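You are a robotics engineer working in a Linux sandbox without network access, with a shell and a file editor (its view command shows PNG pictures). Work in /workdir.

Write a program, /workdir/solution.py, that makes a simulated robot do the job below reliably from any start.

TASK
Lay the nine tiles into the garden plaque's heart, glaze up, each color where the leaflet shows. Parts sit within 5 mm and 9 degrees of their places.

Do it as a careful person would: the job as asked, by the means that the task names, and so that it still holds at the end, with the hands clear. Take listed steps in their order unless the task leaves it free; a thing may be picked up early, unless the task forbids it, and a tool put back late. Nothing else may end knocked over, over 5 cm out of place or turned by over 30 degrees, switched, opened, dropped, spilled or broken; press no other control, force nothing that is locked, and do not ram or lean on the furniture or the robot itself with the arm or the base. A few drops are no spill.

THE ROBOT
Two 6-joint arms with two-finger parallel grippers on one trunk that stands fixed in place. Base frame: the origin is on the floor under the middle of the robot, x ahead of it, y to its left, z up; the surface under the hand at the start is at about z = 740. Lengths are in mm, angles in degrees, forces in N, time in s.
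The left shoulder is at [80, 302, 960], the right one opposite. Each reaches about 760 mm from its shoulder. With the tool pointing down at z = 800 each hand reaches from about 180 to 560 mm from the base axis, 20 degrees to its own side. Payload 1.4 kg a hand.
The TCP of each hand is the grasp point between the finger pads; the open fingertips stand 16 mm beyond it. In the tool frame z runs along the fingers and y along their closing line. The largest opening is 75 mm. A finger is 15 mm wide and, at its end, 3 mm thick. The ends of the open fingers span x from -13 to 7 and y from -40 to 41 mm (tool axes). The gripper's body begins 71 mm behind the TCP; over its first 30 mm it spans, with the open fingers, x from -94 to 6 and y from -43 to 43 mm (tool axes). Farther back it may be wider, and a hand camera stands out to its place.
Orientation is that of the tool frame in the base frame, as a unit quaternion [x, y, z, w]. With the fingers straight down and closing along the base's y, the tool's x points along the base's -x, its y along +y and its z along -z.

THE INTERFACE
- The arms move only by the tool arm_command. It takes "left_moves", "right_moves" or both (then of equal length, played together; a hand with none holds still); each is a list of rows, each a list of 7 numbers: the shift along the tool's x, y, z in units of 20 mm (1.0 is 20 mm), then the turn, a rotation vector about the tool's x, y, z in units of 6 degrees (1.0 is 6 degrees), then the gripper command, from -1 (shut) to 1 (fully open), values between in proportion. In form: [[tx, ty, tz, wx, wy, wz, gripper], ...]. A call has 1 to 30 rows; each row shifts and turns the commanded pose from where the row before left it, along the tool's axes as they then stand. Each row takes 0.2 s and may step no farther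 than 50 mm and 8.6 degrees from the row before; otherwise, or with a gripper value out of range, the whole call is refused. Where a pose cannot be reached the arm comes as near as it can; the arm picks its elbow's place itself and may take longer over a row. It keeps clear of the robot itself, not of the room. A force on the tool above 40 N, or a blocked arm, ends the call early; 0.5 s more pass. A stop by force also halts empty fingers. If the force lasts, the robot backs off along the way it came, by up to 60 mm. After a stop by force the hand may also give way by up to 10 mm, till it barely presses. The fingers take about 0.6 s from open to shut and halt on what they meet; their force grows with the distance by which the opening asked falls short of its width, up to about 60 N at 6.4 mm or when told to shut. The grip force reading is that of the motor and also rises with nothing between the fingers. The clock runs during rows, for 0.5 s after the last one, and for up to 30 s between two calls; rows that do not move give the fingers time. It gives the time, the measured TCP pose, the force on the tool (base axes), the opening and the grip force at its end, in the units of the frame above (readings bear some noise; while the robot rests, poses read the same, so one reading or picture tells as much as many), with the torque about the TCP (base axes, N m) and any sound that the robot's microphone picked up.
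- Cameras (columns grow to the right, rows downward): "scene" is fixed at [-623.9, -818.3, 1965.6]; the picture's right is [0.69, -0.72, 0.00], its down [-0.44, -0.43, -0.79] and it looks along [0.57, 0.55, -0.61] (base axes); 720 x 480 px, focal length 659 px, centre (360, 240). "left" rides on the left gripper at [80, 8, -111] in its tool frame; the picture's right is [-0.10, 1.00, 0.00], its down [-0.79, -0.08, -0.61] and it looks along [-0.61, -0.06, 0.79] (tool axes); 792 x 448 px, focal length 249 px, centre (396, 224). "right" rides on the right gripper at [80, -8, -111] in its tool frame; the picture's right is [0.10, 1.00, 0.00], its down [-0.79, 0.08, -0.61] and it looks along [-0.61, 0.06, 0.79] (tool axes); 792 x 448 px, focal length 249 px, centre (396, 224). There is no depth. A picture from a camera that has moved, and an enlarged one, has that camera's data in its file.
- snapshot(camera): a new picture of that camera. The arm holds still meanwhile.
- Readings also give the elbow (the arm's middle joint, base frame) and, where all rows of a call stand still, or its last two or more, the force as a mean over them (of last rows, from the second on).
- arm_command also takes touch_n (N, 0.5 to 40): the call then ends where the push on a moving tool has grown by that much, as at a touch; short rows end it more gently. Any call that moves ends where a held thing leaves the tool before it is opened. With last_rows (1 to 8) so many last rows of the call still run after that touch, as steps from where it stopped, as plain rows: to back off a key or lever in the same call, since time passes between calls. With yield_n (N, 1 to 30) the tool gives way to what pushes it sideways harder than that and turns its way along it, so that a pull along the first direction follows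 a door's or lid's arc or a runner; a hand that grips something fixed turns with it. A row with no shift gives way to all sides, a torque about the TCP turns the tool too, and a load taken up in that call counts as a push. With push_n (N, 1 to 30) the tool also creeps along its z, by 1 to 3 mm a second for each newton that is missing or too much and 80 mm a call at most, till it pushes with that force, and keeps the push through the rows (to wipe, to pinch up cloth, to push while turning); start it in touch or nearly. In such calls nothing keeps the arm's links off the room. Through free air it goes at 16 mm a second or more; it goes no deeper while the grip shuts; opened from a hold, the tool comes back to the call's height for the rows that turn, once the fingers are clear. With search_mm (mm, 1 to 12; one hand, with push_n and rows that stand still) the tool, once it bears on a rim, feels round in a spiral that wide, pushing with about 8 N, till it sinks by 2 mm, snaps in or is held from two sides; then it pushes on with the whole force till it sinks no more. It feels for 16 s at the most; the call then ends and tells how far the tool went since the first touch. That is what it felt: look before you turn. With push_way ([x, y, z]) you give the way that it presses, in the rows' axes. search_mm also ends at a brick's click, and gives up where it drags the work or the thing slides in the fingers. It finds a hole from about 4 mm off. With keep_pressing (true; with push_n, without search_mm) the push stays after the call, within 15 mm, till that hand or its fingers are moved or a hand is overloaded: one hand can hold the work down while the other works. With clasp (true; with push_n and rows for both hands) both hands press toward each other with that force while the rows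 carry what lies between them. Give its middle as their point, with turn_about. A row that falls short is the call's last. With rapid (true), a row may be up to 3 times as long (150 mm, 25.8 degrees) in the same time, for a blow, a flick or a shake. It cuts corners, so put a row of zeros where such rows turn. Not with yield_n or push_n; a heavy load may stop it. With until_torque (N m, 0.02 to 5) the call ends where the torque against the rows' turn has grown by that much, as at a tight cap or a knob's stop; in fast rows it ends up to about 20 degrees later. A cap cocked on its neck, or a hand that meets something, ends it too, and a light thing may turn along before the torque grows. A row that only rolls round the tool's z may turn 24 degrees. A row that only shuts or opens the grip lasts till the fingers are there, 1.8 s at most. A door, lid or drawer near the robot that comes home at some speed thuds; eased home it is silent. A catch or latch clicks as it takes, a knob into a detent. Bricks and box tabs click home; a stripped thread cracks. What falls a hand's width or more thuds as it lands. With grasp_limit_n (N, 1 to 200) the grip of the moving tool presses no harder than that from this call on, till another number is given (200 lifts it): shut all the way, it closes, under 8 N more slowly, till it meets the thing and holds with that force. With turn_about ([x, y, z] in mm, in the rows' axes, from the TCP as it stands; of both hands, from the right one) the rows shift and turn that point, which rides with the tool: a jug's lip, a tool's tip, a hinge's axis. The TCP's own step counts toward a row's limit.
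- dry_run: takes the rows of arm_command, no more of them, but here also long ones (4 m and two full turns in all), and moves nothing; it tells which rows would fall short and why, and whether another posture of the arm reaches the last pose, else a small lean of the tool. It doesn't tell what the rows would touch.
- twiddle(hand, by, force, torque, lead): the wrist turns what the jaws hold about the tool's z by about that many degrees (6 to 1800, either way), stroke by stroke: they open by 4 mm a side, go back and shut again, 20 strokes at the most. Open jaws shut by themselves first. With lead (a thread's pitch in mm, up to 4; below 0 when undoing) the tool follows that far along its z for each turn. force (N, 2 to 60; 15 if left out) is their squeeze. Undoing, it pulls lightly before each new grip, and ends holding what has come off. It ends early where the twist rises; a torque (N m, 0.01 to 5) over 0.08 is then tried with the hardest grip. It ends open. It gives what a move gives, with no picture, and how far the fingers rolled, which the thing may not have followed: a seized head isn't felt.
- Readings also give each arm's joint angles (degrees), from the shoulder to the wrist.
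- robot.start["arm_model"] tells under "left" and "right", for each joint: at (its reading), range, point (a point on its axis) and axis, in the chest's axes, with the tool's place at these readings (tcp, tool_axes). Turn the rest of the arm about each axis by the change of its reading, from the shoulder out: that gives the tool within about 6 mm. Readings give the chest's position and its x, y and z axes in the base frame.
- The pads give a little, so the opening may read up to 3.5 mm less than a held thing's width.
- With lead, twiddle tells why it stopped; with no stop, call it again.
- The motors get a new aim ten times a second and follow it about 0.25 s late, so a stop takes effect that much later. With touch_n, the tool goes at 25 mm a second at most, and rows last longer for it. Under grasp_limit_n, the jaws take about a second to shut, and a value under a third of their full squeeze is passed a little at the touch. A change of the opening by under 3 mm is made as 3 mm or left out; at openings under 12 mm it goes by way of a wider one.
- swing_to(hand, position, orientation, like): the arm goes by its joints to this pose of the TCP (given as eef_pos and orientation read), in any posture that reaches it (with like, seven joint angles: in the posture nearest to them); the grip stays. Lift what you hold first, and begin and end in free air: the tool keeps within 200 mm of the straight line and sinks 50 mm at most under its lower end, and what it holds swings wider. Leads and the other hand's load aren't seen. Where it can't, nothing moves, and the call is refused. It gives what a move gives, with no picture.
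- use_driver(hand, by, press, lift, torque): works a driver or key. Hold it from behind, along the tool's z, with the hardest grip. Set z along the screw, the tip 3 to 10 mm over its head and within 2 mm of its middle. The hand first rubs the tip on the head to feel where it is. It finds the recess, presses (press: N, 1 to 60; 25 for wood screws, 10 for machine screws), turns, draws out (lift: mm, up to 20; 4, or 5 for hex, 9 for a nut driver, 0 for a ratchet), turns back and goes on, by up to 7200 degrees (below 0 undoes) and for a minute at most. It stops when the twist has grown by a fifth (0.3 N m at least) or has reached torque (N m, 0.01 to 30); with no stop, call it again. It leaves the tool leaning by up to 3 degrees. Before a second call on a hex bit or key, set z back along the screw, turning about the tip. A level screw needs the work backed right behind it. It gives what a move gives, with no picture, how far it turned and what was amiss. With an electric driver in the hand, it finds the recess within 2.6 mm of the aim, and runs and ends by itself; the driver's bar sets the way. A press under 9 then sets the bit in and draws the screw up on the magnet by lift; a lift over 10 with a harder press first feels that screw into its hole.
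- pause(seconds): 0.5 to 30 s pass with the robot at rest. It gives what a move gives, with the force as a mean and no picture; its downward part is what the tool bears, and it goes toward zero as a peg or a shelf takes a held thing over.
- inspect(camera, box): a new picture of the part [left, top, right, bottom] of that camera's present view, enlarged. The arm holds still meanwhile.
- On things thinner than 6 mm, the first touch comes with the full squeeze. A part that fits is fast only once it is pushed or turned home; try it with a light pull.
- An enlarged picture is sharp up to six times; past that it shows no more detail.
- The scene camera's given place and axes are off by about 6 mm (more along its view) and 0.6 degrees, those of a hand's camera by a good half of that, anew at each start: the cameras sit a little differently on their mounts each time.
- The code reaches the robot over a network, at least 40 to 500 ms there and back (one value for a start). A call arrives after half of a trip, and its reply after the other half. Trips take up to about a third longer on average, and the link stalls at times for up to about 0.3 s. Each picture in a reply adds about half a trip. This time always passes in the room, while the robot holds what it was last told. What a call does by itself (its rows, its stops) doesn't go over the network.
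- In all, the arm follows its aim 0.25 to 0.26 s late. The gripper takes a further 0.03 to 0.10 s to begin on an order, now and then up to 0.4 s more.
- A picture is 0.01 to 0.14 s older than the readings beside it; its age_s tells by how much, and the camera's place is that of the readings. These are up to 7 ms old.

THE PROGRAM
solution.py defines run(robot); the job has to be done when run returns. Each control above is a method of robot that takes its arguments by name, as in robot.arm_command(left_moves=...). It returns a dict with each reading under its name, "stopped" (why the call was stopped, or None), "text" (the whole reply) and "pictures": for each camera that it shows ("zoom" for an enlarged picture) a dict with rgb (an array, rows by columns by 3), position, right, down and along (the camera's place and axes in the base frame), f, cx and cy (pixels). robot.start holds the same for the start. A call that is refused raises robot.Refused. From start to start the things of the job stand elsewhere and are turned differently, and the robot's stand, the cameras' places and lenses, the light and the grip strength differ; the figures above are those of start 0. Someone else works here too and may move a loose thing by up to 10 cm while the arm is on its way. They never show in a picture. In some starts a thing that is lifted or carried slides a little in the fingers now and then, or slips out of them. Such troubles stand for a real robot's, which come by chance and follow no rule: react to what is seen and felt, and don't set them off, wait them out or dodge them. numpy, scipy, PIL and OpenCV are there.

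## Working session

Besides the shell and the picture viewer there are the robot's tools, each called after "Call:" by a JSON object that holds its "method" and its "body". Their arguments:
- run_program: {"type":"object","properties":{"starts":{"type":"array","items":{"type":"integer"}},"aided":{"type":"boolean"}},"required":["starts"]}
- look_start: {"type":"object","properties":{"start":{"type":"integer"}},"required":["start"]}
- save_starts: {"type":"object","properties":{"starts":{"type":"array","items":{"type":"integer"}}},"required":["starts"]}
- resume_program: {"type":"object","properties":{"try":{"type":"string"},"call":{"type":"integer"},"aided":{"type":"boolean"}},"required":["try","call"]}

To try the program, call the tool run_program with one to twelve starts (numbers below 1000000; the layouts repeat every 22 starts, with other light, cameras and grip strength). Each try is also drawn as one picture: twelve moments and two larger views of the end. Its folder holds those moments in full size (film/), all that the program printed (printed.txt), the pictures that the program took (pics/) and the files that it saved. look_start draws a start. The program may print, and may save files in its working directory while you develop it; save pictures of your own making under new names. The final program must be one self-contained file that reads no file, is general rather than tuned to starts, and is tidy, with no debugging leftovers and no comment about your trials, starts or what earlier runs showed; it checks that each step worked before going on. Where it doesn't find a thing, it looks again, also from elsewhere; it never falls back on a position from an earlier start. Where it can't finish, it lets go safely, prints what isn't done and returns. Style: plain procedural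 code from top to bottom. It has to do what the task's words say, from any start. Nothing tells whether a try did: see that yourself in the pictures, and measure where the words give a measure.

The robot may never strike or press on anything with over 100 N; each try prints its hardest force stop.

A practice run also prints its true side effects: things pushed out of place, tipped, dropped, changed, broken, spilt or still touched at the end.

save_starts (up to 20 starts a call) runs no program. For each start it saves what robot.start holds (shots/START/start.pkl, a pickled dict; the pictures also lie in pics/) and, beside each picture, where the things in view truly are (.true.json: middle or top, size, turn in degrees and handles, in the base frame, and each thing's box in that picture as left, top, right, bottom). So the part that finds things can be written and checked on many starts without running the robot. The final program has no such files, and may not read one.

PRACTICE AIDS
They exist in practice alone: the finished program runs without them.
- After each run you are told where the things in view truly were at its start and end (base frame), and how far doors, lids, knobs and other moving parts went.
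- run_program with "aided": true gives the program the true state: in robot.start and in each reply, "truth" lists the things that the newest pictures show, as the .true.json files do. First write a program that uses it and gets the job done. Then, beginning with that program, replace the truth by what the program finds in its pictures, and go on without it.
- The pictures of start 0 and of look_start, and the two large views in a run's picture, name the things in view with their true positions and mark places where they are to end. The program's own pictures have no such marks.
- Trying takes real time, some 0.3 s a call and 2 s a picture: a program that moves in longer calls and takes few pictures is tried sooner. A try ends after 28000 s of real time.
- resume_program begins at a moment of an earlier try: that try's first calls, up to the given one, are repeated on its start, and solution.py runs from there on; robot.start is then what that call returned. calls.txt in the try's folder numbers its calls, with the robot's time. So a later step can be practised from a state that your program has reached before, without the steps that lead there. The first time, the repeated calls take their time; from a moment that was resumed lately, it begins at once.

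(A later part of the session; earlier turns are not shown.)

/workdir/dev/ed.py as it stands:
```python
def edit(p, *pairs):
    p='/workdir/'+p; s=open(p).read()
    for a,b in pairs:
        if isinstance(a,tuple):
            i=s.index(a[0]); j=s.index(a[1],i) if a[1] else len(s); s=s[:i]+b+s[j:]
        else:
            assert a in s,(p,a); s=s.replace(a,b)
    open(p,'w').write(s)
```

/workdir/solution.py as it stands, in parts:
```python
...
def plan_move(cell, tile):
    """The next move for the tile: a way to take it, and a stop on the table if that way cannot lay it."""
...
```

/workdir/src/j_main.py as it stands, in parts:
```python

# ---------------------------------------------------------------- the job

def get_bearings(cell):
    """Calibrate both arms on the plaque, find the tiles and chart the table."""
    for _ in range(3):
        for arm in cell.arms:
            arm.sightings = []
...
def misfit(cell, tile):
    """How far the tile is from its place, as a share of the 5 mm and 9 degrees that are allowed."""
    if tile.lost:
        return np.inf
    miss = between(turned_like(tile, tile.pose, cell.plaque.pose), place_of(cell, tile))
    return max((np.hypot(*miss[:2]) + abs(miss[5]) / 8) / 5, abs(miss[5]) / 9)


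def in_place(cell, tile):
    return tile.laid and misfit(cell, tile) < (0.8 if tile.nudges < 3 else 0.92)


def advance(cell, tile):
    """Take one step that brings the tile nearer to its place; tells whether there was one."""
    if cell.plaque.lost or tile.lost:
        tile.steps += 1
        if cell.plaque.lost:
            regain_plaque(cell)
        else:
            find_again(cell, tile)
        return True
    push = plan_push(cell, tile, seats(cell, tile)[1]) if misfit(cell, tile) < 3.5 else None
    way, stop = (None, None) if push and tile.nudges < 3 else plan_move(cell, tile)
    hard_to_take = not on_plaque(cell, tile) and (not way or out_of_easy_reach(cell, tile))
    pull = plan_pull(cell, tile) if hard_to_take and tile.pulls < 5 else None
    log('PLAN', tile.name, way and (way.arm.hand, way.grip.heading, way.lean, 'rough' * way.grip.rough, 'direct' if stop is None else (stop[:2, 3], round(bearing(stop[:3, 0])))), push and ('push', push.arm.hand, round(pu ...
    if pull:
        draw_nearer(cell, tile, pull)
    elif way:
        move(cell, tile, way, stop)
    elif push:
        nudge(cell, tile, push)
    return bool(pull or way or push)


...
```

```bash
cd /workdir && cat src/c_find.py src/d_move.py src/e_learn.py src/e_map.py src/g_survey.py
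```

```text
def likeness(colours, name):
    """How well RGB colours suit the named thing, from 0 to 1."""
    hue, saturation, value = np.moveaxis(cv2.cvtColor(colours / np.float32(255), cv2.COLOR_RGB2HSV), -1, 0)
    if name == "plaque":
        return np.clip((0.2 - saturation) / 0.08, 0, 1) * (value > 0.3) * (value < 0.85)
    if name == "white":
        return np.clip((0.2 - saturation) / 0.08, 0, 1) * np.clip((value - 0.6) / 0.2, 0, 1)
    middle, width, palest = HUES[name]
    off = np.abs((hue - middle + 180) % 360 - 180)
    return np.clip(2 - 2 * off / width, 0, 1) * np.clip((saturation - palest) / 0.1, 0, 1) * (value > 0.2)


def likely_spots(view, body, count):
    """Frames on the table where a patch of the body's colour and size stands out, each with its merit."""
    x, y = np.meshgrid(np.arange(150, 870, 4.0), np.arange(-720, 720, 4.0))
    points = np.stack([x, y, np.full(x.shape, TABLE + THICK - 3)], -1)
    pixels, depth = project(view, points.reshape(-1, 3))
    pixels = pixels.reshape(*x.shape, 2)
    seen = (look_up(view.free, pixels) > 0) & (depth.reshape(x.shape) > 20)
    patch = np.float32(likeness(look_up(view.image, pixels), body.name) * seen)
    inner, outer = (cv2.GaussianBlur(patch, (0, 0), body.radius * k / 4) for k in (0.5, 1.3))
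    merit = inner - outer
    spots = []
    for _ in range(count):
        _, best, _, (column, row) = cv2.minMaxLoc(merit)
        if best > 0.04:
            spots.append((best, pose((*points[row, column, :2], TABLE + body.height))))
        cv2.circle(merit, (column, row), int(body.radius * 0.4), 0, -1)
    return spots


def colour_match(view, tile):
    """From 0.3 to 1, how well the tile's silhouette has its colour, and not that of a tile of the same shape."""
    corners = project(view, apply(tile.pose, tile.corners))[0].clip(-2000, 3000)
    mask = cv2.fillConvexPoly(np.zeros_like(view.free), cv2.convexHull(corners.round().astype(np.int32)), 1)
    colours = view.image[mask & view.free > 0]
    if len(colours) == 0:
        return 0.3
    names = next((names for names in SAME_SHAPE if tile.name in names), [tile.name])
    shares = {name: likeness(colours[None, ::1 + len(colours) // 2000], name).mean() for name in names}
    return min(1.0, 0.3 + 2 * shares[tile.name] * (shares[tile.name] == max(shares.values())))


def search(view, body, frame, turns, reach):
    """The frame turned, and slid level by up to reach mm, to where the picture suggests the body; best first."""
    origin = frame[:3, 3]
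    scale = view.f / project(view, origin[None])[1][0]
    frames = [nudged(frame, np.r_[0, 0, 0, 0, 0, turn]) for turn in turns]
    slack = max(1.5, turns.step * body.radius * scale / 100)
    found = slide(view, body, frames, int(min(reach * scale, 110)) + 2, slack)
    return [shifted(frame, at_level(view, pixel, origin[2]) - origin) for _, pixel, frame in found]


def best_fit(view, tile, frames, spread, camera_spread, others, windows):
    """Fit the tile from each of the frames; leaves it and the camera at the best fit and gives its support."""
    given, best = view.camera, (0.0, view.camera, tile.pose)
    for frame in frames:
        view.camera, tile.pose = given, frame
        fit(view, [tile], [spread], camera_spread, others, windows)
        best = max(best, (support(view, tile, others), view.camera, tile.pose), key=lambda item: item[0])
    score, view.camera, tile.pose = best
    return score


def best_camera(view, plaque, cameras, spread, others, windows):
    """Fit the camera to the plaque from each of these poses until one suits; leaves it at the best and gives its support."""
    best = (0.0, view.camera)
    for view.camera in cameras:
        fit(view, [plaque], [FIXED], spread, others, windows)
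        best = max(best, (support(view, plaque, others), view.camera), key=lambda item: item[0])
        if best[0] > 0.88:
            break
    score, view.camera = best
    return score


def cameras_near(view, plaque):
    """Poses that the camera may have if it is up to some 15 mm off."""
    given = view.camera
    yield given
    for rise in 0, 5, -5, 10, -10:
        view.camera = raised = shifted(given, rise * UP)
        yield plaque.pose @ inverse(search(view, plaque, plaque.pose, range(0, 1, 2), 15)[0]) @ raised


def cameras_anywhere(view, plaque):
    """Poses that the camera may have against a plaque that lies anywhere on the table."""
    given = view.camera
    for tilt in (0, 0), (3, 0), (-3, 0), (0, 3), (0, -3), (4, 4), (-4, -4), (4, -4), (-4, 4):
        view.camera = tilted = nudged(given, np.r_[0, 0, 0, tilt, 0])
        spots = [spot for _, spot in likely_spots(view, plaque, 2)] + [plaque.pose] * plaque.lost
        spots = [search(view, plaque, spot, ANY_TURN, 110)[0] for spot in spots]
        for frame in [frame for spot in spots for frame in search(view, plaque, spot, ANY_TURN, 30)[:2]]:
            yield plaque.pose @ inverse(frame) @ tilted


def find_plaque(view, plaque, riders):
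    """Search the whole view for the plaque with the tiles that lie in it; gives the support and where it appears."""
    given, laden = view.camera, Record(**vars(plaque))
    for tile in riders:
        glaze = apply(inverse(plaque.pose) @ tile.pose, at_height(inset(tile.outline, 0.5), 0))[:, :2]
        laden.edges = np.vstack([laden.edges, *ring_edges(glaze, FLOOR + THICK + 0.4, 4, [(UP, UP)] * len(glaze), 0)])
    cameras = cameras_anywhere(view, laden)
    score = best_camera(view, laden, cameras, [20, 20, 15, 4, 4, 4], [plaque, *riders], (20, 16, 12, 8, 5, 3, 2))
    found = given @ inverse(view.camera) @ plaque.pose
    return score, pose((*found[:2, 3], TABLE), (0, 0, bearing(found[:3, 0])))


# ---------------------------------------------------------------- moving

SAFE = TABLE + 125.0
OPEN = 75.0
FRICTION = np.array([0, 0.95, 0, 0.35, 0, 0])


class Setback(Exception):
    """A step did not go as planned."""


def stated_camera(picture):
    frame = pose(picture["position"])
    frame[:3, :3] = Rotation.from_matrix(np.c_[picture["right"], picture["down"], picture["along"]]).as_matrix()
    return frame


def make_arm(robot, hand):
    q = np.delete(robot.start["arm_model"][hand]["at"], 2)
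    mount = inverse(forward(hand, q)) @ stated_camera(robot.start["pictures"][hand])
    return Record(hand=hand, q=q, aim=q, command=forward(hand, q), grip=1.0, width=OPEN, parked=False, held=None,
                  hold=None, zero=np.zeros(6), stand=np.zeros(3), drift=np.zeros(6), mount=mount, sightings=[])


def tool_of(arm):
    return tool_at(arm, arm.q)


def jacobian(arm, q, hold=np.eye(4)):
    """Shift and turn of a frame that rides on the tool, per degree of each joint."""
    here = tool_at(arm, q) @ hold
    return np.array([between(here, tool_at(arm, q + 0.1 * unit) @ hold) / 0.1 for unit in np.eye(6)]).T


def take_readings(arm, reply):
    """The joint readings are coarse, so the TCP reading refines them."""
    arm.q = np.delete(reply[arm.hand + "_joint angles"], 2)
    slope = jacobian(arm, arm.q)[:3]
    miss = reply[arm.hand + "_eef_pos"] - forward(arm.hand, arm.q)[:3, 3]
    arm.q = arm.q + slope.T @ np.linalg.solve(slope @ slope.T + 25 * np.eye(3), miss)
    arm.width = reply[arm.hand + "_gripper_width"]


def row_to(arm, frame):
    """The row from the commanded pose to the frame, rounded as the robot rounds it so that no error piles up."""
    step = between(np.eye(4), inverse(arm.command) @ frame)
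    shift, turn = step[:3].round(1), step[3:].round(2)
    arm.command = arm.command @ pose(shift, turn)
    return [*(shift / 20).tolist(), *(turn / 6).tolist(), float(arm.grip)]


def send(cell, arm, aims, **options):
    """Command the joint aims one after the other, in rows short enough for the interface."""
    rows = []
    for aim in aims:
        step = between(arm.command, forward(arm.hand, aim))
        count = int(max(np.linalg.norm(step[:3]) / 45, np.linalg.norm(step[3:]) / 7.8)) + 1
        rows += [row_to(arm, forward(arm.hand, q)) for q in np.linspace(arm.aim, aim, count + 1)[1:]]
        arm.aim = aim
    for first in range(0, len(rows), 30):
        reply = cell.robot.arm_command(**{arm.hand + "_moves": rows[first:first + 30]}, **options)
        take_readings(arm, reply)
        if reply["stopped"] or "out of reach" in reply["text"]:
            for each in cell.arms:
                each.aim, each.command = each.q, forward(each.hand, each.q)
            raise Setback(f"the {arm.hand} arm stopped short: {reply['stopped'] or 'out of reach'}")


def resting_aim(arm):
    """The present aim, but for the shoulder one that leaves its strong friction nothing to hold."""
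    load = arm.held.radius ** 2 / 3000 if arm.held else 0
    return np.where((0, 1, 0, 0, 0, 0), arm.q - 0.05 - load, arm.aim)


def set_fingers(cell, arm, width, **options):
    arm.grip = min(1, 2 * width / OPEN - 1)
    send(cell, arm, [arm.aim] * 3, **options)


def eased(count):
    return 0.5 - 0.5 * np.cos(np.linspace(0, np.pi, count + 1)[1:])


def swing_coordinates(arm, tool):
    """Radius, azimuth and height about the shoulder, and the tool's attitude against that azimuth."""
    offset = tool[:3, 3] - shoulder(arm.hand)
    attitude = pose(turn=(0, 0, -bearing(offset))) @ tool @ pose(turn=(0, -180, 0))
    return np.r_[np.hypot(*offset[:2]), bearing(offset), offset[2],
                 Rotation.from_matrix(attitude[:3, :3]).as_euler("ZYX", degrees=True)]


def swing_pose(arm, radius, azimuth, height, turn, lean, roll):
    """The pose at these coordinates, drawn in toward the shoulder as far as reach demands."""
    attitude = pose(turn=(0, 0, azimuth + turn)) @ pose(turn=(0, lean, 0)) @ pose(turn=(roll, 0, 0))
    for shorter in np.arange(radius, radius - 300, -3.0):
        tool = shifted(attitude @ pose(turn=(0, 180, 0)), shoulder(arm.hand) + shorter * direction(azimuth) + height * UP)
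        if joints_at(arm, tool)[2] + arm.zero[2] > JOINT_LOW[2]:
            break
    return tool


def within_limits(q):
    return np.clip(q, JOINT_LOW - (0, 0, 4, 0, 0, 0), JOINT_HIGH)


def travel(cell, arm, goal):
    """Swing the tool to the goal, with its height and attitude changing evenly on the way."""
    arm.parked = False
    a, b = swing_coordinates(arm, tool_of(arm)), swing_coordinates(arm, goal)
    rows = 1.6 * np.linalg.norm((b - a) / (42, 4.5, 42, 7, 7, 7))
    stops = np.linspace(a, b, int(rows / 24) + 2)
    for a, b in zip(stops, stops[1:]):
        count = int(rows / (len(stops) - 1)) + 4
        aims = [within_limits(joints_at(arm, swing_pose(arm, *(a + (b - a) * t)))) for t in eased(count)]
        send(cell, arm, aims + aims[-1:] * 2)


def joint_steps(slope, miss, axes, joints):
    """The turns of these joints alone that undo the miss along these axes."""
    steps = np.zeros(6)
    steps[joints] = np.linalg.solve(slope[np.ix_(axes, joints)], miss[axes])
    return steps


def hoist(cell, arm, goal, hold=np.eye(4)):
    """Take a frame that rides on the tool a short way to the goal; the elbow, which would stick and slip, rests."""
    q = arm.q
    for _ in range(4):
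        q = q + joint_steps(jacobian(arm, q, hold), between(tool_at(arm, q) @ hold, goal), [0, 1, 2, 5], [0, 1, 3, 5])
    start = resting_aim(arm) + np.sign(q - arm.q) * FRICTION
    aims = [within_limits(start + (q - arm.q) * t) for t in eased(int(abs(q[1] - arm.q[1]) / 1.5) + 4)]
    send(cell, arm, aims + aims[-1:])


def rise(cell, arm, height):
    """Take the TCP straight up to the height, if it is lower."""
    tool = tool_of(arm)
    if tool[2, 3] < height - 8:
        hoist(cell, arm, shifted(tool, (height - tool[2, 3]) * UP))


def trim(cell, arm, goal, hold, across, upward, rounds=8):
    """Bring a frame that rides on the tool to the goal, within so many mm across and upward.

    The light joints move it across while a shiver frees them of friction; a jolt of the shoulder sets its height.
    """
    for _ in range(rounds):
        miss, slope = between(tool_of(arm) @ hold, goal), jacobian(arm, arm.q, hold)
        resting = abs(resting_aim(arm) - arm.aim)[1] < 0.6 or upward == np.inf
        if resting and max(np.hypot(*miss[:2]), abs(miss[5])) < across and abs(miss[2]) < upward:
            return
        step = joint_steps(slope, miss, [0, 1, 2, 5], [0, 1, 3, 5])[1]
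        step = np.clip(0.85 * step, -0.7, 0.7) * (abs(step * slope[2, 1]) > 0.9 * upward)
        aim = resting_aim(arm) + 0.8 * joint_steps(slope, miss - step * slope[:, 1], [0, 1, 5], [0, 3, 5])
        jolt = 1.4 * np.sign(step) + 1.7 * step
        send(cell, arm, [within_limits(aim + (0, j, 0, 0, 0, shiver))
                         for j, shiver in ((jolt, 1), (step, -1), (step, 0.7), (step, 0))])


def anchor(cell, arm):
    """Rows are relative, so state the commanded pose outright now and then, in free air."""
    quaternion = Rotation.from_matrix(arm.command[:3, :3]).as_quat()
    with suppress(cell.robot.Refused):
        take_readings(arm, cell.robot.swing_to(hand=arm.hand, position=arm.command[:3, 3].tolist(),
                                               orientation=quaternion.tolist(), like=np.insert(arm.aim, 2, 0).tolist()))


def park(cell, arm):
    if not arm.parked:
        rise(cell, arm, SAFE)
        travel(cell, arm, tool_pose((300, 500 * SIDE[arm.hand], 950), 30 * SIDE[arm.hand], 0))
        arm.parked = True


def fly(cell, arm, goal, opening=OPEN):
    """Take the empty hand to a goal in free air, with the other arm out of its way."""
    for other in cell.arms:
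        if other is not arm:
            park(cell, other)
    rise(cell, arm, SAFE)
    arm.drift, arm.grip = np.zeros(6), 2 * opening / OPEN - 1
    travel(cell, arm, goal)
    anchor(cell, arm)

# ---------------------------------------------------------------- learning the arms

def look(cell, arm, around=None):
    """A view from the hand's camera; with points given, enlarged around them."""
    if around is None:
        picture = cell.robot.snapshot(camera=arm.hand)["pictures"][arm.hand]
    else:
        lens = cell.robot.start["pictures"][arm.hand]
        size = np.array(lens["rgb"].shape[1::-1])
        pixels = project(make_view(lens, tool_of(arm) @ arm.mount), around)[0].clip(0, size)
        half = size * np.clip(((np.ptp(pixels, axis=0) + 24) / size).max(), 0.2, 1) / 2
        middle = ((pixels.min(0) + pixels.max(0)) / 2).clip(half, size - half)
        box = [int(round(v)) for v in (*(middle - half), *(middle + half))]
        picture = cell.robot.inspect(camera=arm.hand, box=box)["pictures"]["zoom"]
    tool = tool_of(arm)
    return make_view(picture, tool @ arm.mount, tool, arm.width)


def viewpoint(target, distance, heading, lean):
    """A tool pose whose camera has the target clear of the fingers."""
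    tool = tool_pose((0, 0, 0), heading, lean)
    return shifted(tool, target - apply(tool, np.array([80, 0, -111]) + distance * np.array([-0.26, 0, 0.966])))


def sight_fingers(cell, arm):
    """Find how the camera sits on the hand from where it sees the open fingers."""
    fingers = make_fingers(arm.width)
    tips = np.array([(6, y, z) for y in (-52, 52) for z in (-8, 24)], float)
    view = look(cell, arm, apply(tool_of(arm), tips))
    view.free[3:-3, 3:-3] = 1
    tries = []
    for depth in range(-18, 19, 2):
        view.camera = shifted(arm.mount, depth * arm.mount[:3, 2])
        score, pixel, _ = slide(view, fingers, [fingers.pose], int(0.1 * view.f), 0.004 * view.f)[0]
        expected, distance = project(view, np.zeros((1, 3)))
        tries.append((score, shifted(view.camera, view.camera[:3, :2] @ (expected[0] - pixel) * distance[0] / view.f)))
    view.camera = max(tries, key=lambda item: item[0])[1]
    fit(view, [fingers], [FIXED], [3, 3, 3, 0.3, 0.3, 0.3], [], (6, 4, 3, 2))
    if support(view, fingers, [], clear=0.65) < 0.88:
        return False
    arm.mount = view.camera
    return True


def adjust(cell):
    """Fit the arms' joint offsets and the plaque's place to all sightings of the plaque."""
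    arms = [arm for arm in cell.arms if arm.sightings]
    spread = np.tile([3, 3, 3, 3, 3, 3, 1.5, 1.5, 1.5], len(arms))

    def misses(x):
        cell.plaque.pose = pose((x[0], x[1], TABLE), (0, 0, x[2]))
        for arm, own in zip(arms, x[3:].reshape(-1, 9)):
            arm.zero, arm.stand = own[:6], own[6:]
        gaps = [between(tool_at(arm, q), cell.plaque.pose @ seen @ inverse(arm.mount)) / (1, 1, 1, 0.3, 0.3, 0.3)
                for arm in arms for q, seen in arm.sightings]
        return np.r_[np.ravel(gaps), x[3:] / spread]

    frame = cell.plaque.pose
    start = np.concatenate([[*frame[:2, 3], bearing(frame[:3, 0])]] + [np.r_[arm.zero, arm.stand] for arm in arms])
    return np.abs(misses(least_squares(misses, start, loss="soft_l1", f_scale=2, max_nfev=12).x)).max()


def sight_plaque(cell, arm):
    view = look(cell, arm)
    cell.survey.append((arm, arm.q, view))
    score, found = find_plaque(view, cell.plaque, [])
    if score < SURE:
        return False
    arm.sightings.append((arm.q, inverse(cell.plaque.pose) @ view.camera))
    cell.plaque.pose = found
    adjust(cell)
    return True


def calibrate(cell, arm):
    """Look at the fingers and, from several postures, at the plaque."""
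    s, mounted = SIDE[arm.hand], False
    for y in (0, 150 * s, -100 * s, 350 * s):
        mounted = mounted or sight_fingers(cell, arm)
        fly(cell, arm, viewpoint(np.array([500, y, TABLE]), 350, -35 * s, 18))
        if sight_plaque(cell, arm) and mounted:
            break
    if not (mounted and arm.sightings):
        raise Setback(f"the {arm.hand} camera did not find the plaque and its own fingers")
    middle = cell.plaque.pose[:3, 3] + RIM * UP
    azimuth = bearing(middle - shoulder(arm.hand))
    for distance, turn, lean in ((400, 0, 42), (270, 55 * s, 28), (200, 0, 30), (250, -35 * s, 25), (290, 30 * s, 8)):
        fly(cell, arm, viewpoint(middle, distance, azimuth + turn, lean))
        sight_plaque(cell, arm)
    if len(arm.sightings) < 3:
        raise Setback(f"the {arm.hand} camera saw too little of the plaque")


# ---------------------------------------------------------------- mapping the table

MAP_CORNER, MAP_SHAPE = np.array([100, -800]), (848, 1600)
CLUTTER = TABLE + 70.0


def disc(radius):
    return cv2.getStructuringElement(cv2.MORPH_ELLIPSE, (2 * radius + 1,) * 2)


def map_cells(points):
    return np.int32(points[:, :2] - MAP_CORNER + 0.5).clip(0, np.subtract(MAP_SHAPE, 1))


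def heights_at(heights, points):
    return heights[tuple(map_cells(points).T)]


def clearance(heights, points):
    return (points[:, 2] - heights_at(heights, points)).min()


def relief(cell, without=None):
    """Heights of the table, the plaque and the tiles, millimetre by millimetre."""
    plaque = cell.plaque
    shapes = [(apply(plaque.pose, at_height(outline, 0)), TABLE + height)
              for outline, height in ((arc((0, 0), RADIUS, 0, 354, 6), RIM), (plaque.outline, FLOOR))]
    for tile in cell.tiles:
        if tile is not without and tile.pose is not None:
            glaze = apply(tile.pose, at_height(tile.outline, THICK / 2))
            shapes.append((glaze, glaze[:, 2].max()))
    heights = np.full(MAP_SHAPE, TABLE, np.float32)
    for outline, height in shapes:
        cv2.fillPoly(heights, [map_cells(outline)[:, ::-1].copy()], float(height))
    return heights


def obstacles(cell, without):
    """Heights that the hand has to stay above: the relief with a margin, and whatever else may stand there."""
    clutter = cv2.dilate(cv2.erode(np.uint8(~cell.charted), disc(3)), disc(5))
    clutter = cv2.resize(clutter, MAP_SHAPE[::-1], interpolation=cv2.INTER_NEAREST)
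    return np.maximum(cv2.dilate(relief(cell, without), disc(4)), clutter * np.float32(CLUTTER))


def chart(cell, views):
    """Note, in squares of 4 mm, where the views show bare table or where the plaque or a tile lies."""
    shape = cell.charted.shape
    points = at_height(4.0 * np.indices(shape).reshape(2, -1).T + MAP_CORNER + 2, TABLE)
    known = heights_at(cv2.dilate(relief(cell), disc(20)), points) > TABLE
    offsets = points - cell.plaque.pose[:3, 3]
    around = ~known & (np.linalg.norm(offsets, axis=1) < 2.5 * RADIUS) & (offsets[:, 0] < RADIUS)
    for view in views:
        pixels, depth = project(view, points)
        pixels = pixels.reshape(*shape, 2)
        seen = (look_up(view.free, pixels).ravel() > 0) & (depth > 20)
        colours = look_up(cv2.blur(view.image, (3, 3)), pixels).reshape(-1, 3) + 1
        tints = colours / colours.sum(1)[:, None]
        if (seen & around).sum() > 1000:
            known |= seen & (np.linalg.norm(tints - np.median(tints[seen & around], axis=0), axis=1) < 0.03)
    cell.charted |= known.reshape(shape)


# ---------------------------------------------------------------- finding the tiles

SURVEY = ((450, 200, 930, 35, 8), (420, 420, 930, -15, 10), (300, 350, 950, 0, 0), (330, 60, 950, -40, 0))


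def survey(cell, arm):
    """Take pictures of the arm's half of the table."""
    s = SIDE[arm.hand]
    for x, y, z, heading, lean in SURVEY:
        fly(cell, arm, tool_pose((x, s * y, z), s * heading, lean))
        view = look(cell, arm)
        cell.survey.append((arm, arm.q, view))


def survey_views(cell):
    """The views taken since the last call, with their cameras where the calibration now puts them."""
    for arm, q, view in cell.survey:
        view.camera = nudged(tool_at(arm, q), -arm.drift) @ arm.mount
    views, cell.survey = [view for _, _, view in cell.survey], []
    return views


def apparent_size(view, tile, spot):
    ray = (spot - view.camera)[:3, 3]
    distance = np.linalg.norm(ray)
    return 1.8 * tile.radius * view.f / distance * np.sqrt(abs(ray[2]) / distance)


def spot_tile(tile, views):
    """Set the tile's pose from whichever of the views shows it best; unless that is beyond doubt it counts as lost."""
    spots = [(merit * min(1, apparent_size(view, tile, spot) / 35) ** 2, spot, view)
             for view in views for merit, spot in likely_spots(view, tile, 2)]
    best = (0.4, None)
    for _, spot, view in sorted(spots, key=lambda item: -item[0])[:10]:
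        camera = view.camera
        score = best_fit(view, tile, search(view, tile, spot, ANY_TURN, 22)[:3], 20 * LEVEL, CALIBRATED, [], (5, 3, 2))
        score *= colour_match(view, tile) * min(1, apparent_size(view, tile, spot) / 25) ** 0.5
        best, view.camera = max(best, (score, tile.pose), key=lambda item: item[0]), camera
        if score > 0.92:
            break
    log('spotted', tile.name, round(best[0], 2), best[1] is not None and (best[1][:2, 3], round(bearing(best[1][:3, 0]))))
    tile.lost, tile.pose = best[0] < 0.88, best[1]


def look_down(cell, point, turn=0):
    """Bring the handier arm's camera over the point, turned so much from the way that the arm reaches out."""
    arm = min(cell.arms, key=lambda arm: np.linalg.norm(shoulder(arm.hand) - point) - 100 * (not arm.parked))
    offset = point - shoulder(arm.hand)
    lean = np.clip((np.hypot(*offset[:2]) - 330) / 9, 12, 40)
    fly(cell, arm, viewpoint(np.r_[point[:2], TABLE], 270, bearing(offset) + turn, lean))
    return arm


def regain_plaque(cell):
    """Look from several sides for the plaque, which someone may have moved with all that lies in it."""
    plaque = cell.plaque
    riders = [tile for tile in cell.tiles if tile.pose is not None and on_plaque(cell, tile)]
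    for turn in 0, 35, -35:
        view = look(cell, look_down(cell, plaque.pose[:3, 3], turn))
        score, found = find_plaque(view, plaque, [tile for tile in riders if tile.laid])
        log('  REGAINED', round(score, 2), between(plaque.pose, found))
        if score > SURE and np.linalg.norm((found - plaque.pose)[:2, 3]) < 220:
            for tile in riders:
                tile.pose = found @ inverse(plaque.pose) @ tile.pose
            plaque.pose, plaque.lost = found, False
            return
    raise Setback("the plaque is nowhere to be seen")


def look_for(cell, arm, tile):
    """Look closely at where the tile was last known, and at all patches of its colour that are in view."""
    known, view, best = tile.pose, look(cell, arm), (SURE - 0.08, None, False)
    for spot in [spot for _, spot in likely_spots(view, tile, 3)] + [known]:
        tile.pose = spot
        best = max(best, (locate(cell, arm, tile, ANY_TURN, 25), tile.pose, tile.laid), key=lambda item: item[0])
        if best[0] > 0.88:
            break
    tile.lost, tile.laid = best[1] is None, best[2]
    tile.pose = known if tile.lost else best[1]
    chart(cell, [view])


def find_again(cell, tile):
    """Look for a lost tile about where it was last known, from several sides, and all over the table."""
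    for turn in 0, 35, -35, 0:
        if tile.pose is None or turn < 0:
            for arm in sorted(cell.arms, key=lambda arm: arm.parked):
                survey(cell, arm)
            known = tile.pose
            spot_tile(tile, survey_views(cell))
            tile.pose = known if tile.pose is None else tile.pose
        if tile.pose is not None:
            look_for(cell, look_down(cell, tile.pose[:3, 3], turn), tile)
        if not tile.lost:
            return
    raise Setback(f"the {tile.name} tile is nowhere to be seen")
```

```bash
cd /workdir/dev && cat > /tmp/e1.py <<'EOF'
import sys; sys.path.insert(0,'/workdir/dev')
from ed import edit
edit('src/j_main.py',
("""def in_place(cell, tile):
    return tile.laid and misfit(cell, tile) < (0.8 if tile.nudges < 3 else 0.92)
""", """def in_place(cell, tile):
    \"\"\"Whether the tile lies well within the limits, or just within them once pushing can do no more.\"\"\"
    return tile.laid and misfit(cell, tile) < (0.8 if tile.nudges < NUDGES else 0.92)
"""),
("""    way, stop = (None, None) if push and tile.nudges < 3 else plan_move(cell, tile)
""", """    tile.nudges = tile.nudges if push else NUDGES
    if in_place(cell, tile):
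        return True
    way, stop = (None, None) if tile.nudges < NUDGES else plan_move(cell, tile)
"""),
("""# ---------------------------------------------------------------- the job

""", """# ---------------------------------------------------------------- the job

NUDGES = 3


"""))
EOF
python3 /tmp/e1.py && cd /workdir && dev/build.sh x0 && python3 -c "import ast;ast.parse(open('solution.py').read())" && cat dev/sum.sh dev/st1.py dev/seg.sh dev/load.py
```

```text
#!/bin/bash
# sum.sh run [t0]
grep -E "PLAN|SETBACK|REGAIN" /workdir/runs/$1/log.txt | awk -v a=${2:-0} '$1>=a' | sed 's/array//g; s/np.float64//g; s/  */ /g; s/; the commanded pose.*//; s/[][(),'"'"']//g; s/ None$//; s/PLAN //; s/SETBACK the/!!/; s/ tile / /; s/stopped short: stopped in//; s/  */ /g; s/\.0 / /g' | cut -c1-${W:-95} | paste -sd'|' | fold -w 4000
import re,glob,sys,numpy as np
np.set_printoptions(precision=1,suppress=True,linewidth=150)
num=lambda s:np.array([float(x) for x in re.findall(r'-?\d+\.?\d*',s)])
rows={}
for d in sum([sorted(glob.glob('/workdir/runs/%s_start*'%a)) for a in sys.argv[1:]],[]):
    L=[l for l in open(d+'/log.txt') if ' look ' not in l and 'MARK' not in l]
    last=None;n=0
    for l in L:
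        if 'PLAN' in l: plan=l;last=None;n=0
        if ' held ' in l: held=l
        if ' miss ' in l: last=l;n+=1
        if 'SETBACK' in l: last=None
        if ' locate ' in l and last:
            b=re.findall(r'\[([^\]]*)\]',l);name=l.split()[2];sh=num(b[0]);pl=num(b[2]) if len(b)>2 else None
            lean=re.search(r'\), (\d+), ',plan).group(1)
            rows.setdefault(name,[]).append((np.hypot(*sh[:2]),'%s l%s n%d sh %s place %s d%s'%(d[-8:].strip('_'),lean,n,sh[[0,1,2,5]],pl,held.split()[-1]),n))
            last=None
for k,v in rows.items():
    print(k,'shift',np.array([x[0] for x in v]),'rounds',[x[2] for x in v])
    for x in v:
        if x[0]>2: print('    ',x[1])
#!/bin/bash
# seg.sh run t0 t1 [exclude]
awk -v a=$2 -v b=$3 '$1>=a && $1<=b' /workdir/runs/$1/log.txt | grep -v " look \|MARK\|${4:-zzzz}" | sed 's/array//g; s/np.float64//g; s/  */ /g; s/\[ /[/g; s/ \]/]/g' | cut -c1-${W:-170}
import glob,pickle,json,time,sys,os
for _f in sorted(glob.glob('/workdir/src/[a-w]_*.py')): exec(compile(open(_f).read(),_f,'exec'),globals())
np.set_printoptions(precision=2,suppress=True,linewidth=190)
def camera_of(p):
    out = np.eye(4)
    out[:3] = np.c_[p["right"], p["down"], p["along"], p["position"]]
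    out[:3, :3] = Rotation.from_matrix(out[:3, :3]).as_matrix()
    return out
def draw(view, bodies, name=None, scale=2, others=None):
    im = cv2.resize(view.image.astype(np.uint8), None, fx=scale, fy=scale, interpolation=cv2.INTER_CUBIC)
    bodies=[b for b in bodies if b.pose is not None]
    for body in bodies:
        rows = visible_edges(view, body, [b for b in (others or bodies) if b.name!='fingers'])
        if not len(rows): continue
        _, pixels, normal, _ = edge_geometry(view, body.pose, rows)
        offset, weight = find_edges(view, pixels, normal, 3)
        for u, o, w in zip(pixels, offset, weight):
            cv2.circle(im, tuple(((u + .5) * scale).astype(int)), 1, (0, 255, 0) if abs(o) < 1.2 and w > .3 else (255, 0, 0), -1)
    if name: save(im,name)
    return im
def save(im,name): cv2.imwrite('/workdir/tmp/' + name + '.png', np.ascontiguousarray(im[..., ::-1]))
def sheet(ims,cols,name):
    ims=list(ims);ims+=[ims[0]*0]*(-len(ims)%cols)
    save(np.vstack([np.hstack(ims[i:i+cols]) for i in range(0,len(ims),cols)]),name)
def truth(s):
    T={}
    for c in('scene','left','right'):
        for t in json.load(open(f'/workdir/shots/{s%22}/pics/000_{c}.true.json'))['things']: T[t['name'].split()[0] if 'tile' in t['name'] else t['name']]=t
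    return T
def load_run(d):
    R=pickle.load(open(glob.glob(f'/workdir/runs/{d}/log.pkl')[0],'rb'));R['arms']={a['hand']:Record(**a) for a in R['arms']}
    for a in R['arms'].values(): a.drift=np.zeros(6)
    return R
def view_of(R,i,final=True):
    e=R['looks'][i];arm=R['arms'][e['hand']]
    cam=tool_at(arm,e['q'])@arm.mount if final else e['camera']
    return make_view(dict(rgb=cv2.imdecode(e['png'],1)[...,::-1] if e.get('jpg') else cv2.imdecode(e['png'],1),f=e['f'],cx=e['centre'][0]+.5,cy=e['centre'][1]+.5),cam,cam@inverse(arm.mount if final else e['mount']),e['width'])

def log(*a): print(*a)
def scene_at(R,i,after=True):
    """view, plaque, tiles as fitted after look i"""
    v=view_of(R,i,False);e=R['looks'][i]
    if after: v.camera=e['fitted']
    P=(R['looks'][i+1]['poses'] if i+1<len(R['looks']) else R['poses']) if after else e['poses']
    B=[make_plaque()]+[make_tile(n) for n in PATTERN]
    for b in B: b.pose=P[b.name]; b.laid=b.name in e['laid']
    if e['held'] and after:
        n=R['looks'][min(i+1,len(R['looks'])-1)]
        for b in B:
            if b.name==e['held']: b.pose=v.camera@inverse(e['mount'])@(n['hold'] if n['hand']==e['hand'] else e['hold'])
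    return v,B
def show(run,ids,cols=2,marks=True):
    R=load_run(run);ims=[]
    for i in ids:
        v,B=scene_at(R,i);im=draw(v,B if marks else [],scale=1)
        im=np.ascontiguousarray(cv2.resize(im,(792,448))[::-1,::-1]);cv2.putText(im,str(i),(5,25),0,.8,(255,255,0),2);ims.append(im)
    sheet(ims,cols,'a')
def moves(run,t0,t1):
    R=load_run(run)
    for m in R['moves']:
        if t0<=m['t']<=t1:
            a=R['arms'][m['hand']];a.drift=np.zeros(6)
            print('%.1f %-18s n%2d'%(m['t'],m['by'][:18],m['n']),'z %.1f aimz %.1f'%(tool_at(a,m['q'])[2,3],tool_at(a,m['aim'])[2,3]),'dq',m['q']-m['q0'],'lead',m['aim']-m['q'],'F',np.array(m['force']))
    print(m['q'])

def nominal_mount(hand):
    s = SIDE[hand]
    along, right = (v / np.linalg.norm(v) for v in (np.array([-80, -8 * s, 104]), np.array([-0.1 * s, 1, 0])))
    frame = pose((80, 8 * s, -111))
    frame[:3, :3] = np.c_[right, np.cross(along, right), along]
    return frame
```

Call:
{"method": "run_program", "body": {"starts": [111,112,114,116,117,118,120,121,122,124,125,126], "aided": true}}

```text
start 111: the simulator could not run this start; take another

start 112: the simulator could not run this start; take another

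start 114: the simulator could not run this start; take another

start 116: the simulator could not run this start; take another

start 117: the simulator could not run this start; take another

start 118: the simulator could not run this start; take another

start 120: the simulator could not run this start; take another

start 121: the simulator could not run this start; take another

start 122: the simulator could not run this start; take another

start 124: the simulator could not run this start; take another

start 125: the simulator could not run this start; take another

start 126: the simulator could not run this start; take another
```

```bash
cd /workdir && ls -lt runs | head -20; df -h /workdir /tmp | cat; free -m; nproc; du -sh runs tmp shots 2>/dev/null
```

```text
total 328
drwxr-xr-x 4 agent agent 4096 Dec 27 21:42 034_start116
drwxr-xr-x 4 agent agent 4096 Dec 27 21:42 034_start117
drwxr-xr-x 4 agent agent 4096 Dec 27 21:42 034_start125
drwxr-xr-x 4 agent agent 4096 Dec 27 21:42 034_start126
drwxr-xr-x 4 agent agent 4096 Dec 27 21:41 034_start121
drwxr-xr-x 4 agent agent 4096 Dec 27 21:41 034_start122
drwxr-xr-x 4 agent agent 4096 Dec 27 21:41 034_start118
drwxr-xr-x 4 agent agent 4096 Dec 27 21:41 034_start124
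drwxr-xr-x 4 agent agent 4096 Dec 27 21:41 034_start112
drwxr-xr-x 4 agent agent 4096 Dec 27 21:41 034_start114
drwxr-xr-x 4 agent agent 4096 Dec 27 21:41 034_start120
drwxr-xr-x 4 agent agent 4096 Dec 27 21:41 034_start111
drwxr-xr-x 4 agent agent 4096 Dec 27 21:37 033_start0
drwxr-xr-x 4 agent agent 4096 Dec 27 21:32 032_start0
drwxr-xr-x 4 agent agent 4096 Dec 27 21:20 031_start17
drwxr-xr-x 4 agent agent 4096 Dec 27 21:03 030_start0
drwxr-xr-x 4 agent agent 4096 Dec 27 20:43 029_start3
drwxr-xr-x 4 agent agent 4096 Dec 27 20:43 029_start0
drwxr-xr-x 4 agent agent 4096 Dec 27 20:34 029_start17
Filesystem      Size  Used Avail Use% Mounted on
/dev/vda        252G  7.6G   74G  10% /
/dev/vda        252G  7.6G   74G  10% /
               total        used        free      shared  buff/cache   available
Mem:            3984         366        3625          13         222        3618
Swap:              0           0           0
2
5.9G	runs
113M	tmp
130M	shots
```

```bash
cd /workdir && for d in runs/034_*; do echo $d $(ls $d | tr '\n' ' ') $(ls $d/pics 2>/dev/null| wc -l); tail -n 1 $d/log.txt 2>/dev/null | cut -c1-100; stat -c %y $d/log.txt; done; ps aux | head -30
```

```text
runs/034_start111 log.txt pics printed.txt solution.py 48
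 165.8 look 20 right f=248 call 65
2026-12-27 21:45:43.601639976 +0000
runs/034_start112 log.txt pics printed.txt solution.py 50
 179.0 spotted orange 1.0 (array([328.27, 191.75]), 172)
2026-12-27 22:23:31.657718143 +0000
runs/034_start114 log.txt pics printed.txt solution.py 50
 162.3 spotted green 0.94 (array([476.44, 286.72]), 100)
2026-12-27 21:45:41.129639891 +0000
runs/034_start116 log.txt pics printed.txt solution.py 32
 109.1 look 12 right f=248 call 40
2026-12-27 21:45:15.513639008 +0000
runs/034_start117 log.txt pics printed.txt solution.py 34
 112.3 look 13 right f=248 call 43
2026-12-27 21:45:42.433639936 +0000
runs/034_start118 log.txt pics printed.txt solution.py 36
 136.6 look 14 right f=248 call 46
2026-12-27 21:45:28.617639459 +0000
runs/034_start120 log.txt pics printed.txt solution.py 42
 141.1 look 17 right f=248 call 56
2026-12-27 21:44:52.753638223 +0000
runs/034_start121 log.txt pics printed.txt solution.py 38
 140.3 look 15 right f=248 call 50
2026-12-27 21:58:45.341666918 +0000
runs/034_start122 log.txt pics printed.txt solution.py 36
 124.2 look 14 right f=248 call 47
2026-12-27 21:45:22.457639247 +0000
runs/034_start124 log.txt pics printed.txt solution.py 40
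 131.4 look 16 right f=248 call 53
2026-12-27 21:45:28.029639439 +0000
runs/034_start125 log.txt pics printed.txt solution.py 34
 117.8 look 13 right f=248 call 44
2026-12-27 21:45:27.773639430 +0000
runs/034_start126 log.txt pics printed.txt solution.py 38
 126.3 look 15 right f=248 call 50
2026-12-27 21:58:45.765666933 +0000
USER       PID %CPU %MEM    VSZ   RSS TTY      STAT START   TIME COMMAND
root         1  0.6  0.3  69220 14216 ?        S<Ll 10:15   4:35 /process_api --firecracker-init --addr 0.0.0.0:2024 --max-ws-buffer-size 32768 --block-local-connections --log-vsock-port 5002 --control-vsock-port 5001 --listen-vsock-port 2024 --tcp-readiness-only --auth-required
root         2  0.0  0.0      0     0 ?        S    10:15   0:00 [kthreadd]
root         3  0.0  0.0      0     0 ?        S    10:15   0:00 [pool_workqueue_release]
root         4  0.0  0.0      0     0 ?        I<   10:15   0:00 [kworker/R-rcu_gp]
root         5  0.0  0.0      0     0 ?        I<   10:15   0:00 [kworker/R-sync_wq]
root         6  0.0  0.0      0     0 ?        I<   10:15   0:00 [kworker/R-kvfree_rcu_reclaim]
root         7  0.0  0.0      0     0 ?        I<   10:15   0:00 [kworker/R-slub_flushwq]
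root         8  0.0  0.0      0     0 ?        I<   10:15   0:00 [kworker/R-netns]
root        10  0.0  0.0      0     0 ?        I<   10:15   0:00 [kworker/0:0H-kblockd]
root        13  0.0  0.0      0     0 ?        I<   10:15   0:00 [kworker/R-mm_percpu_wq]
root        14  0.0  0.0      0     0 ?        S    10:15   0:00 [ksoftirqd/0]
root        15  0.0  0.0      0     0 ?        I    10:15   0:08 [rcu_preempt]
root        16  0.0  0.0      0     0 ?        S    10:15   0:00 [rcu_exp_par_gp_kthread_worker/0]
root        17  0.0  0.0      0     0 ?        S    10:15   0:00 [rcu_exp_gp_kthread_worker]
root        18  0.0  0.0      0     0 ?        S    10:15   0:00 [migration/0]
root        19  0.0  0.0      0     0 ?        I<   10:15   0:00 [kworker/R-vmap_drain]
root        20  0.0  0.0      0     0 ?        I<   10:15   0:00 [kworker/R-vmap_drain_helpers]
root        21  0.0  0.0      0     0 ?        S    10:15   0:00 [cpuhp/0]
root        22  0.0  0.0      0     0 ?        S    10:15   0:00 [cpuhp/1]
root        23  0.0  0.0      0     0 ?        S    10:15   0:00 [migration/1]
root        24  0.0  0.0      0     0 ?        S    10:15   0:01 [ksoftirqd/1]
root        26  0.0  0.0      0     0 ?        I<   10:15   0:22 [kworker/1:0H-kblockd]
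root        27  0.0  0.0      0     0 ?        S    10:15   0:00 [kdevtmpfs]
root        28  0.0  0.0      0     0 ?        I<   10:15   0:00 [kworker/R-inet_frag_wq]
root        29  0.0  0.0      0     0 ?        I    10:15   0:00 [rcu_tasks_kthread]
root        30  0.0  0.0      0     0 ?        I    10:15   0:00 [rcu_tasks_rude_kthread]
root        31  0.0  0.0      0     0 ?        I<   10:15   0:00 [kworker/R-cgroup_pidlist_destroy]
root        32  0.0  0.0      0     0 ?        S    10:15   0:00 [kauditd]
root        33  0.0  0.0      0     0 ?        S<   10:15   0:00 [pr/ttyS0]
```

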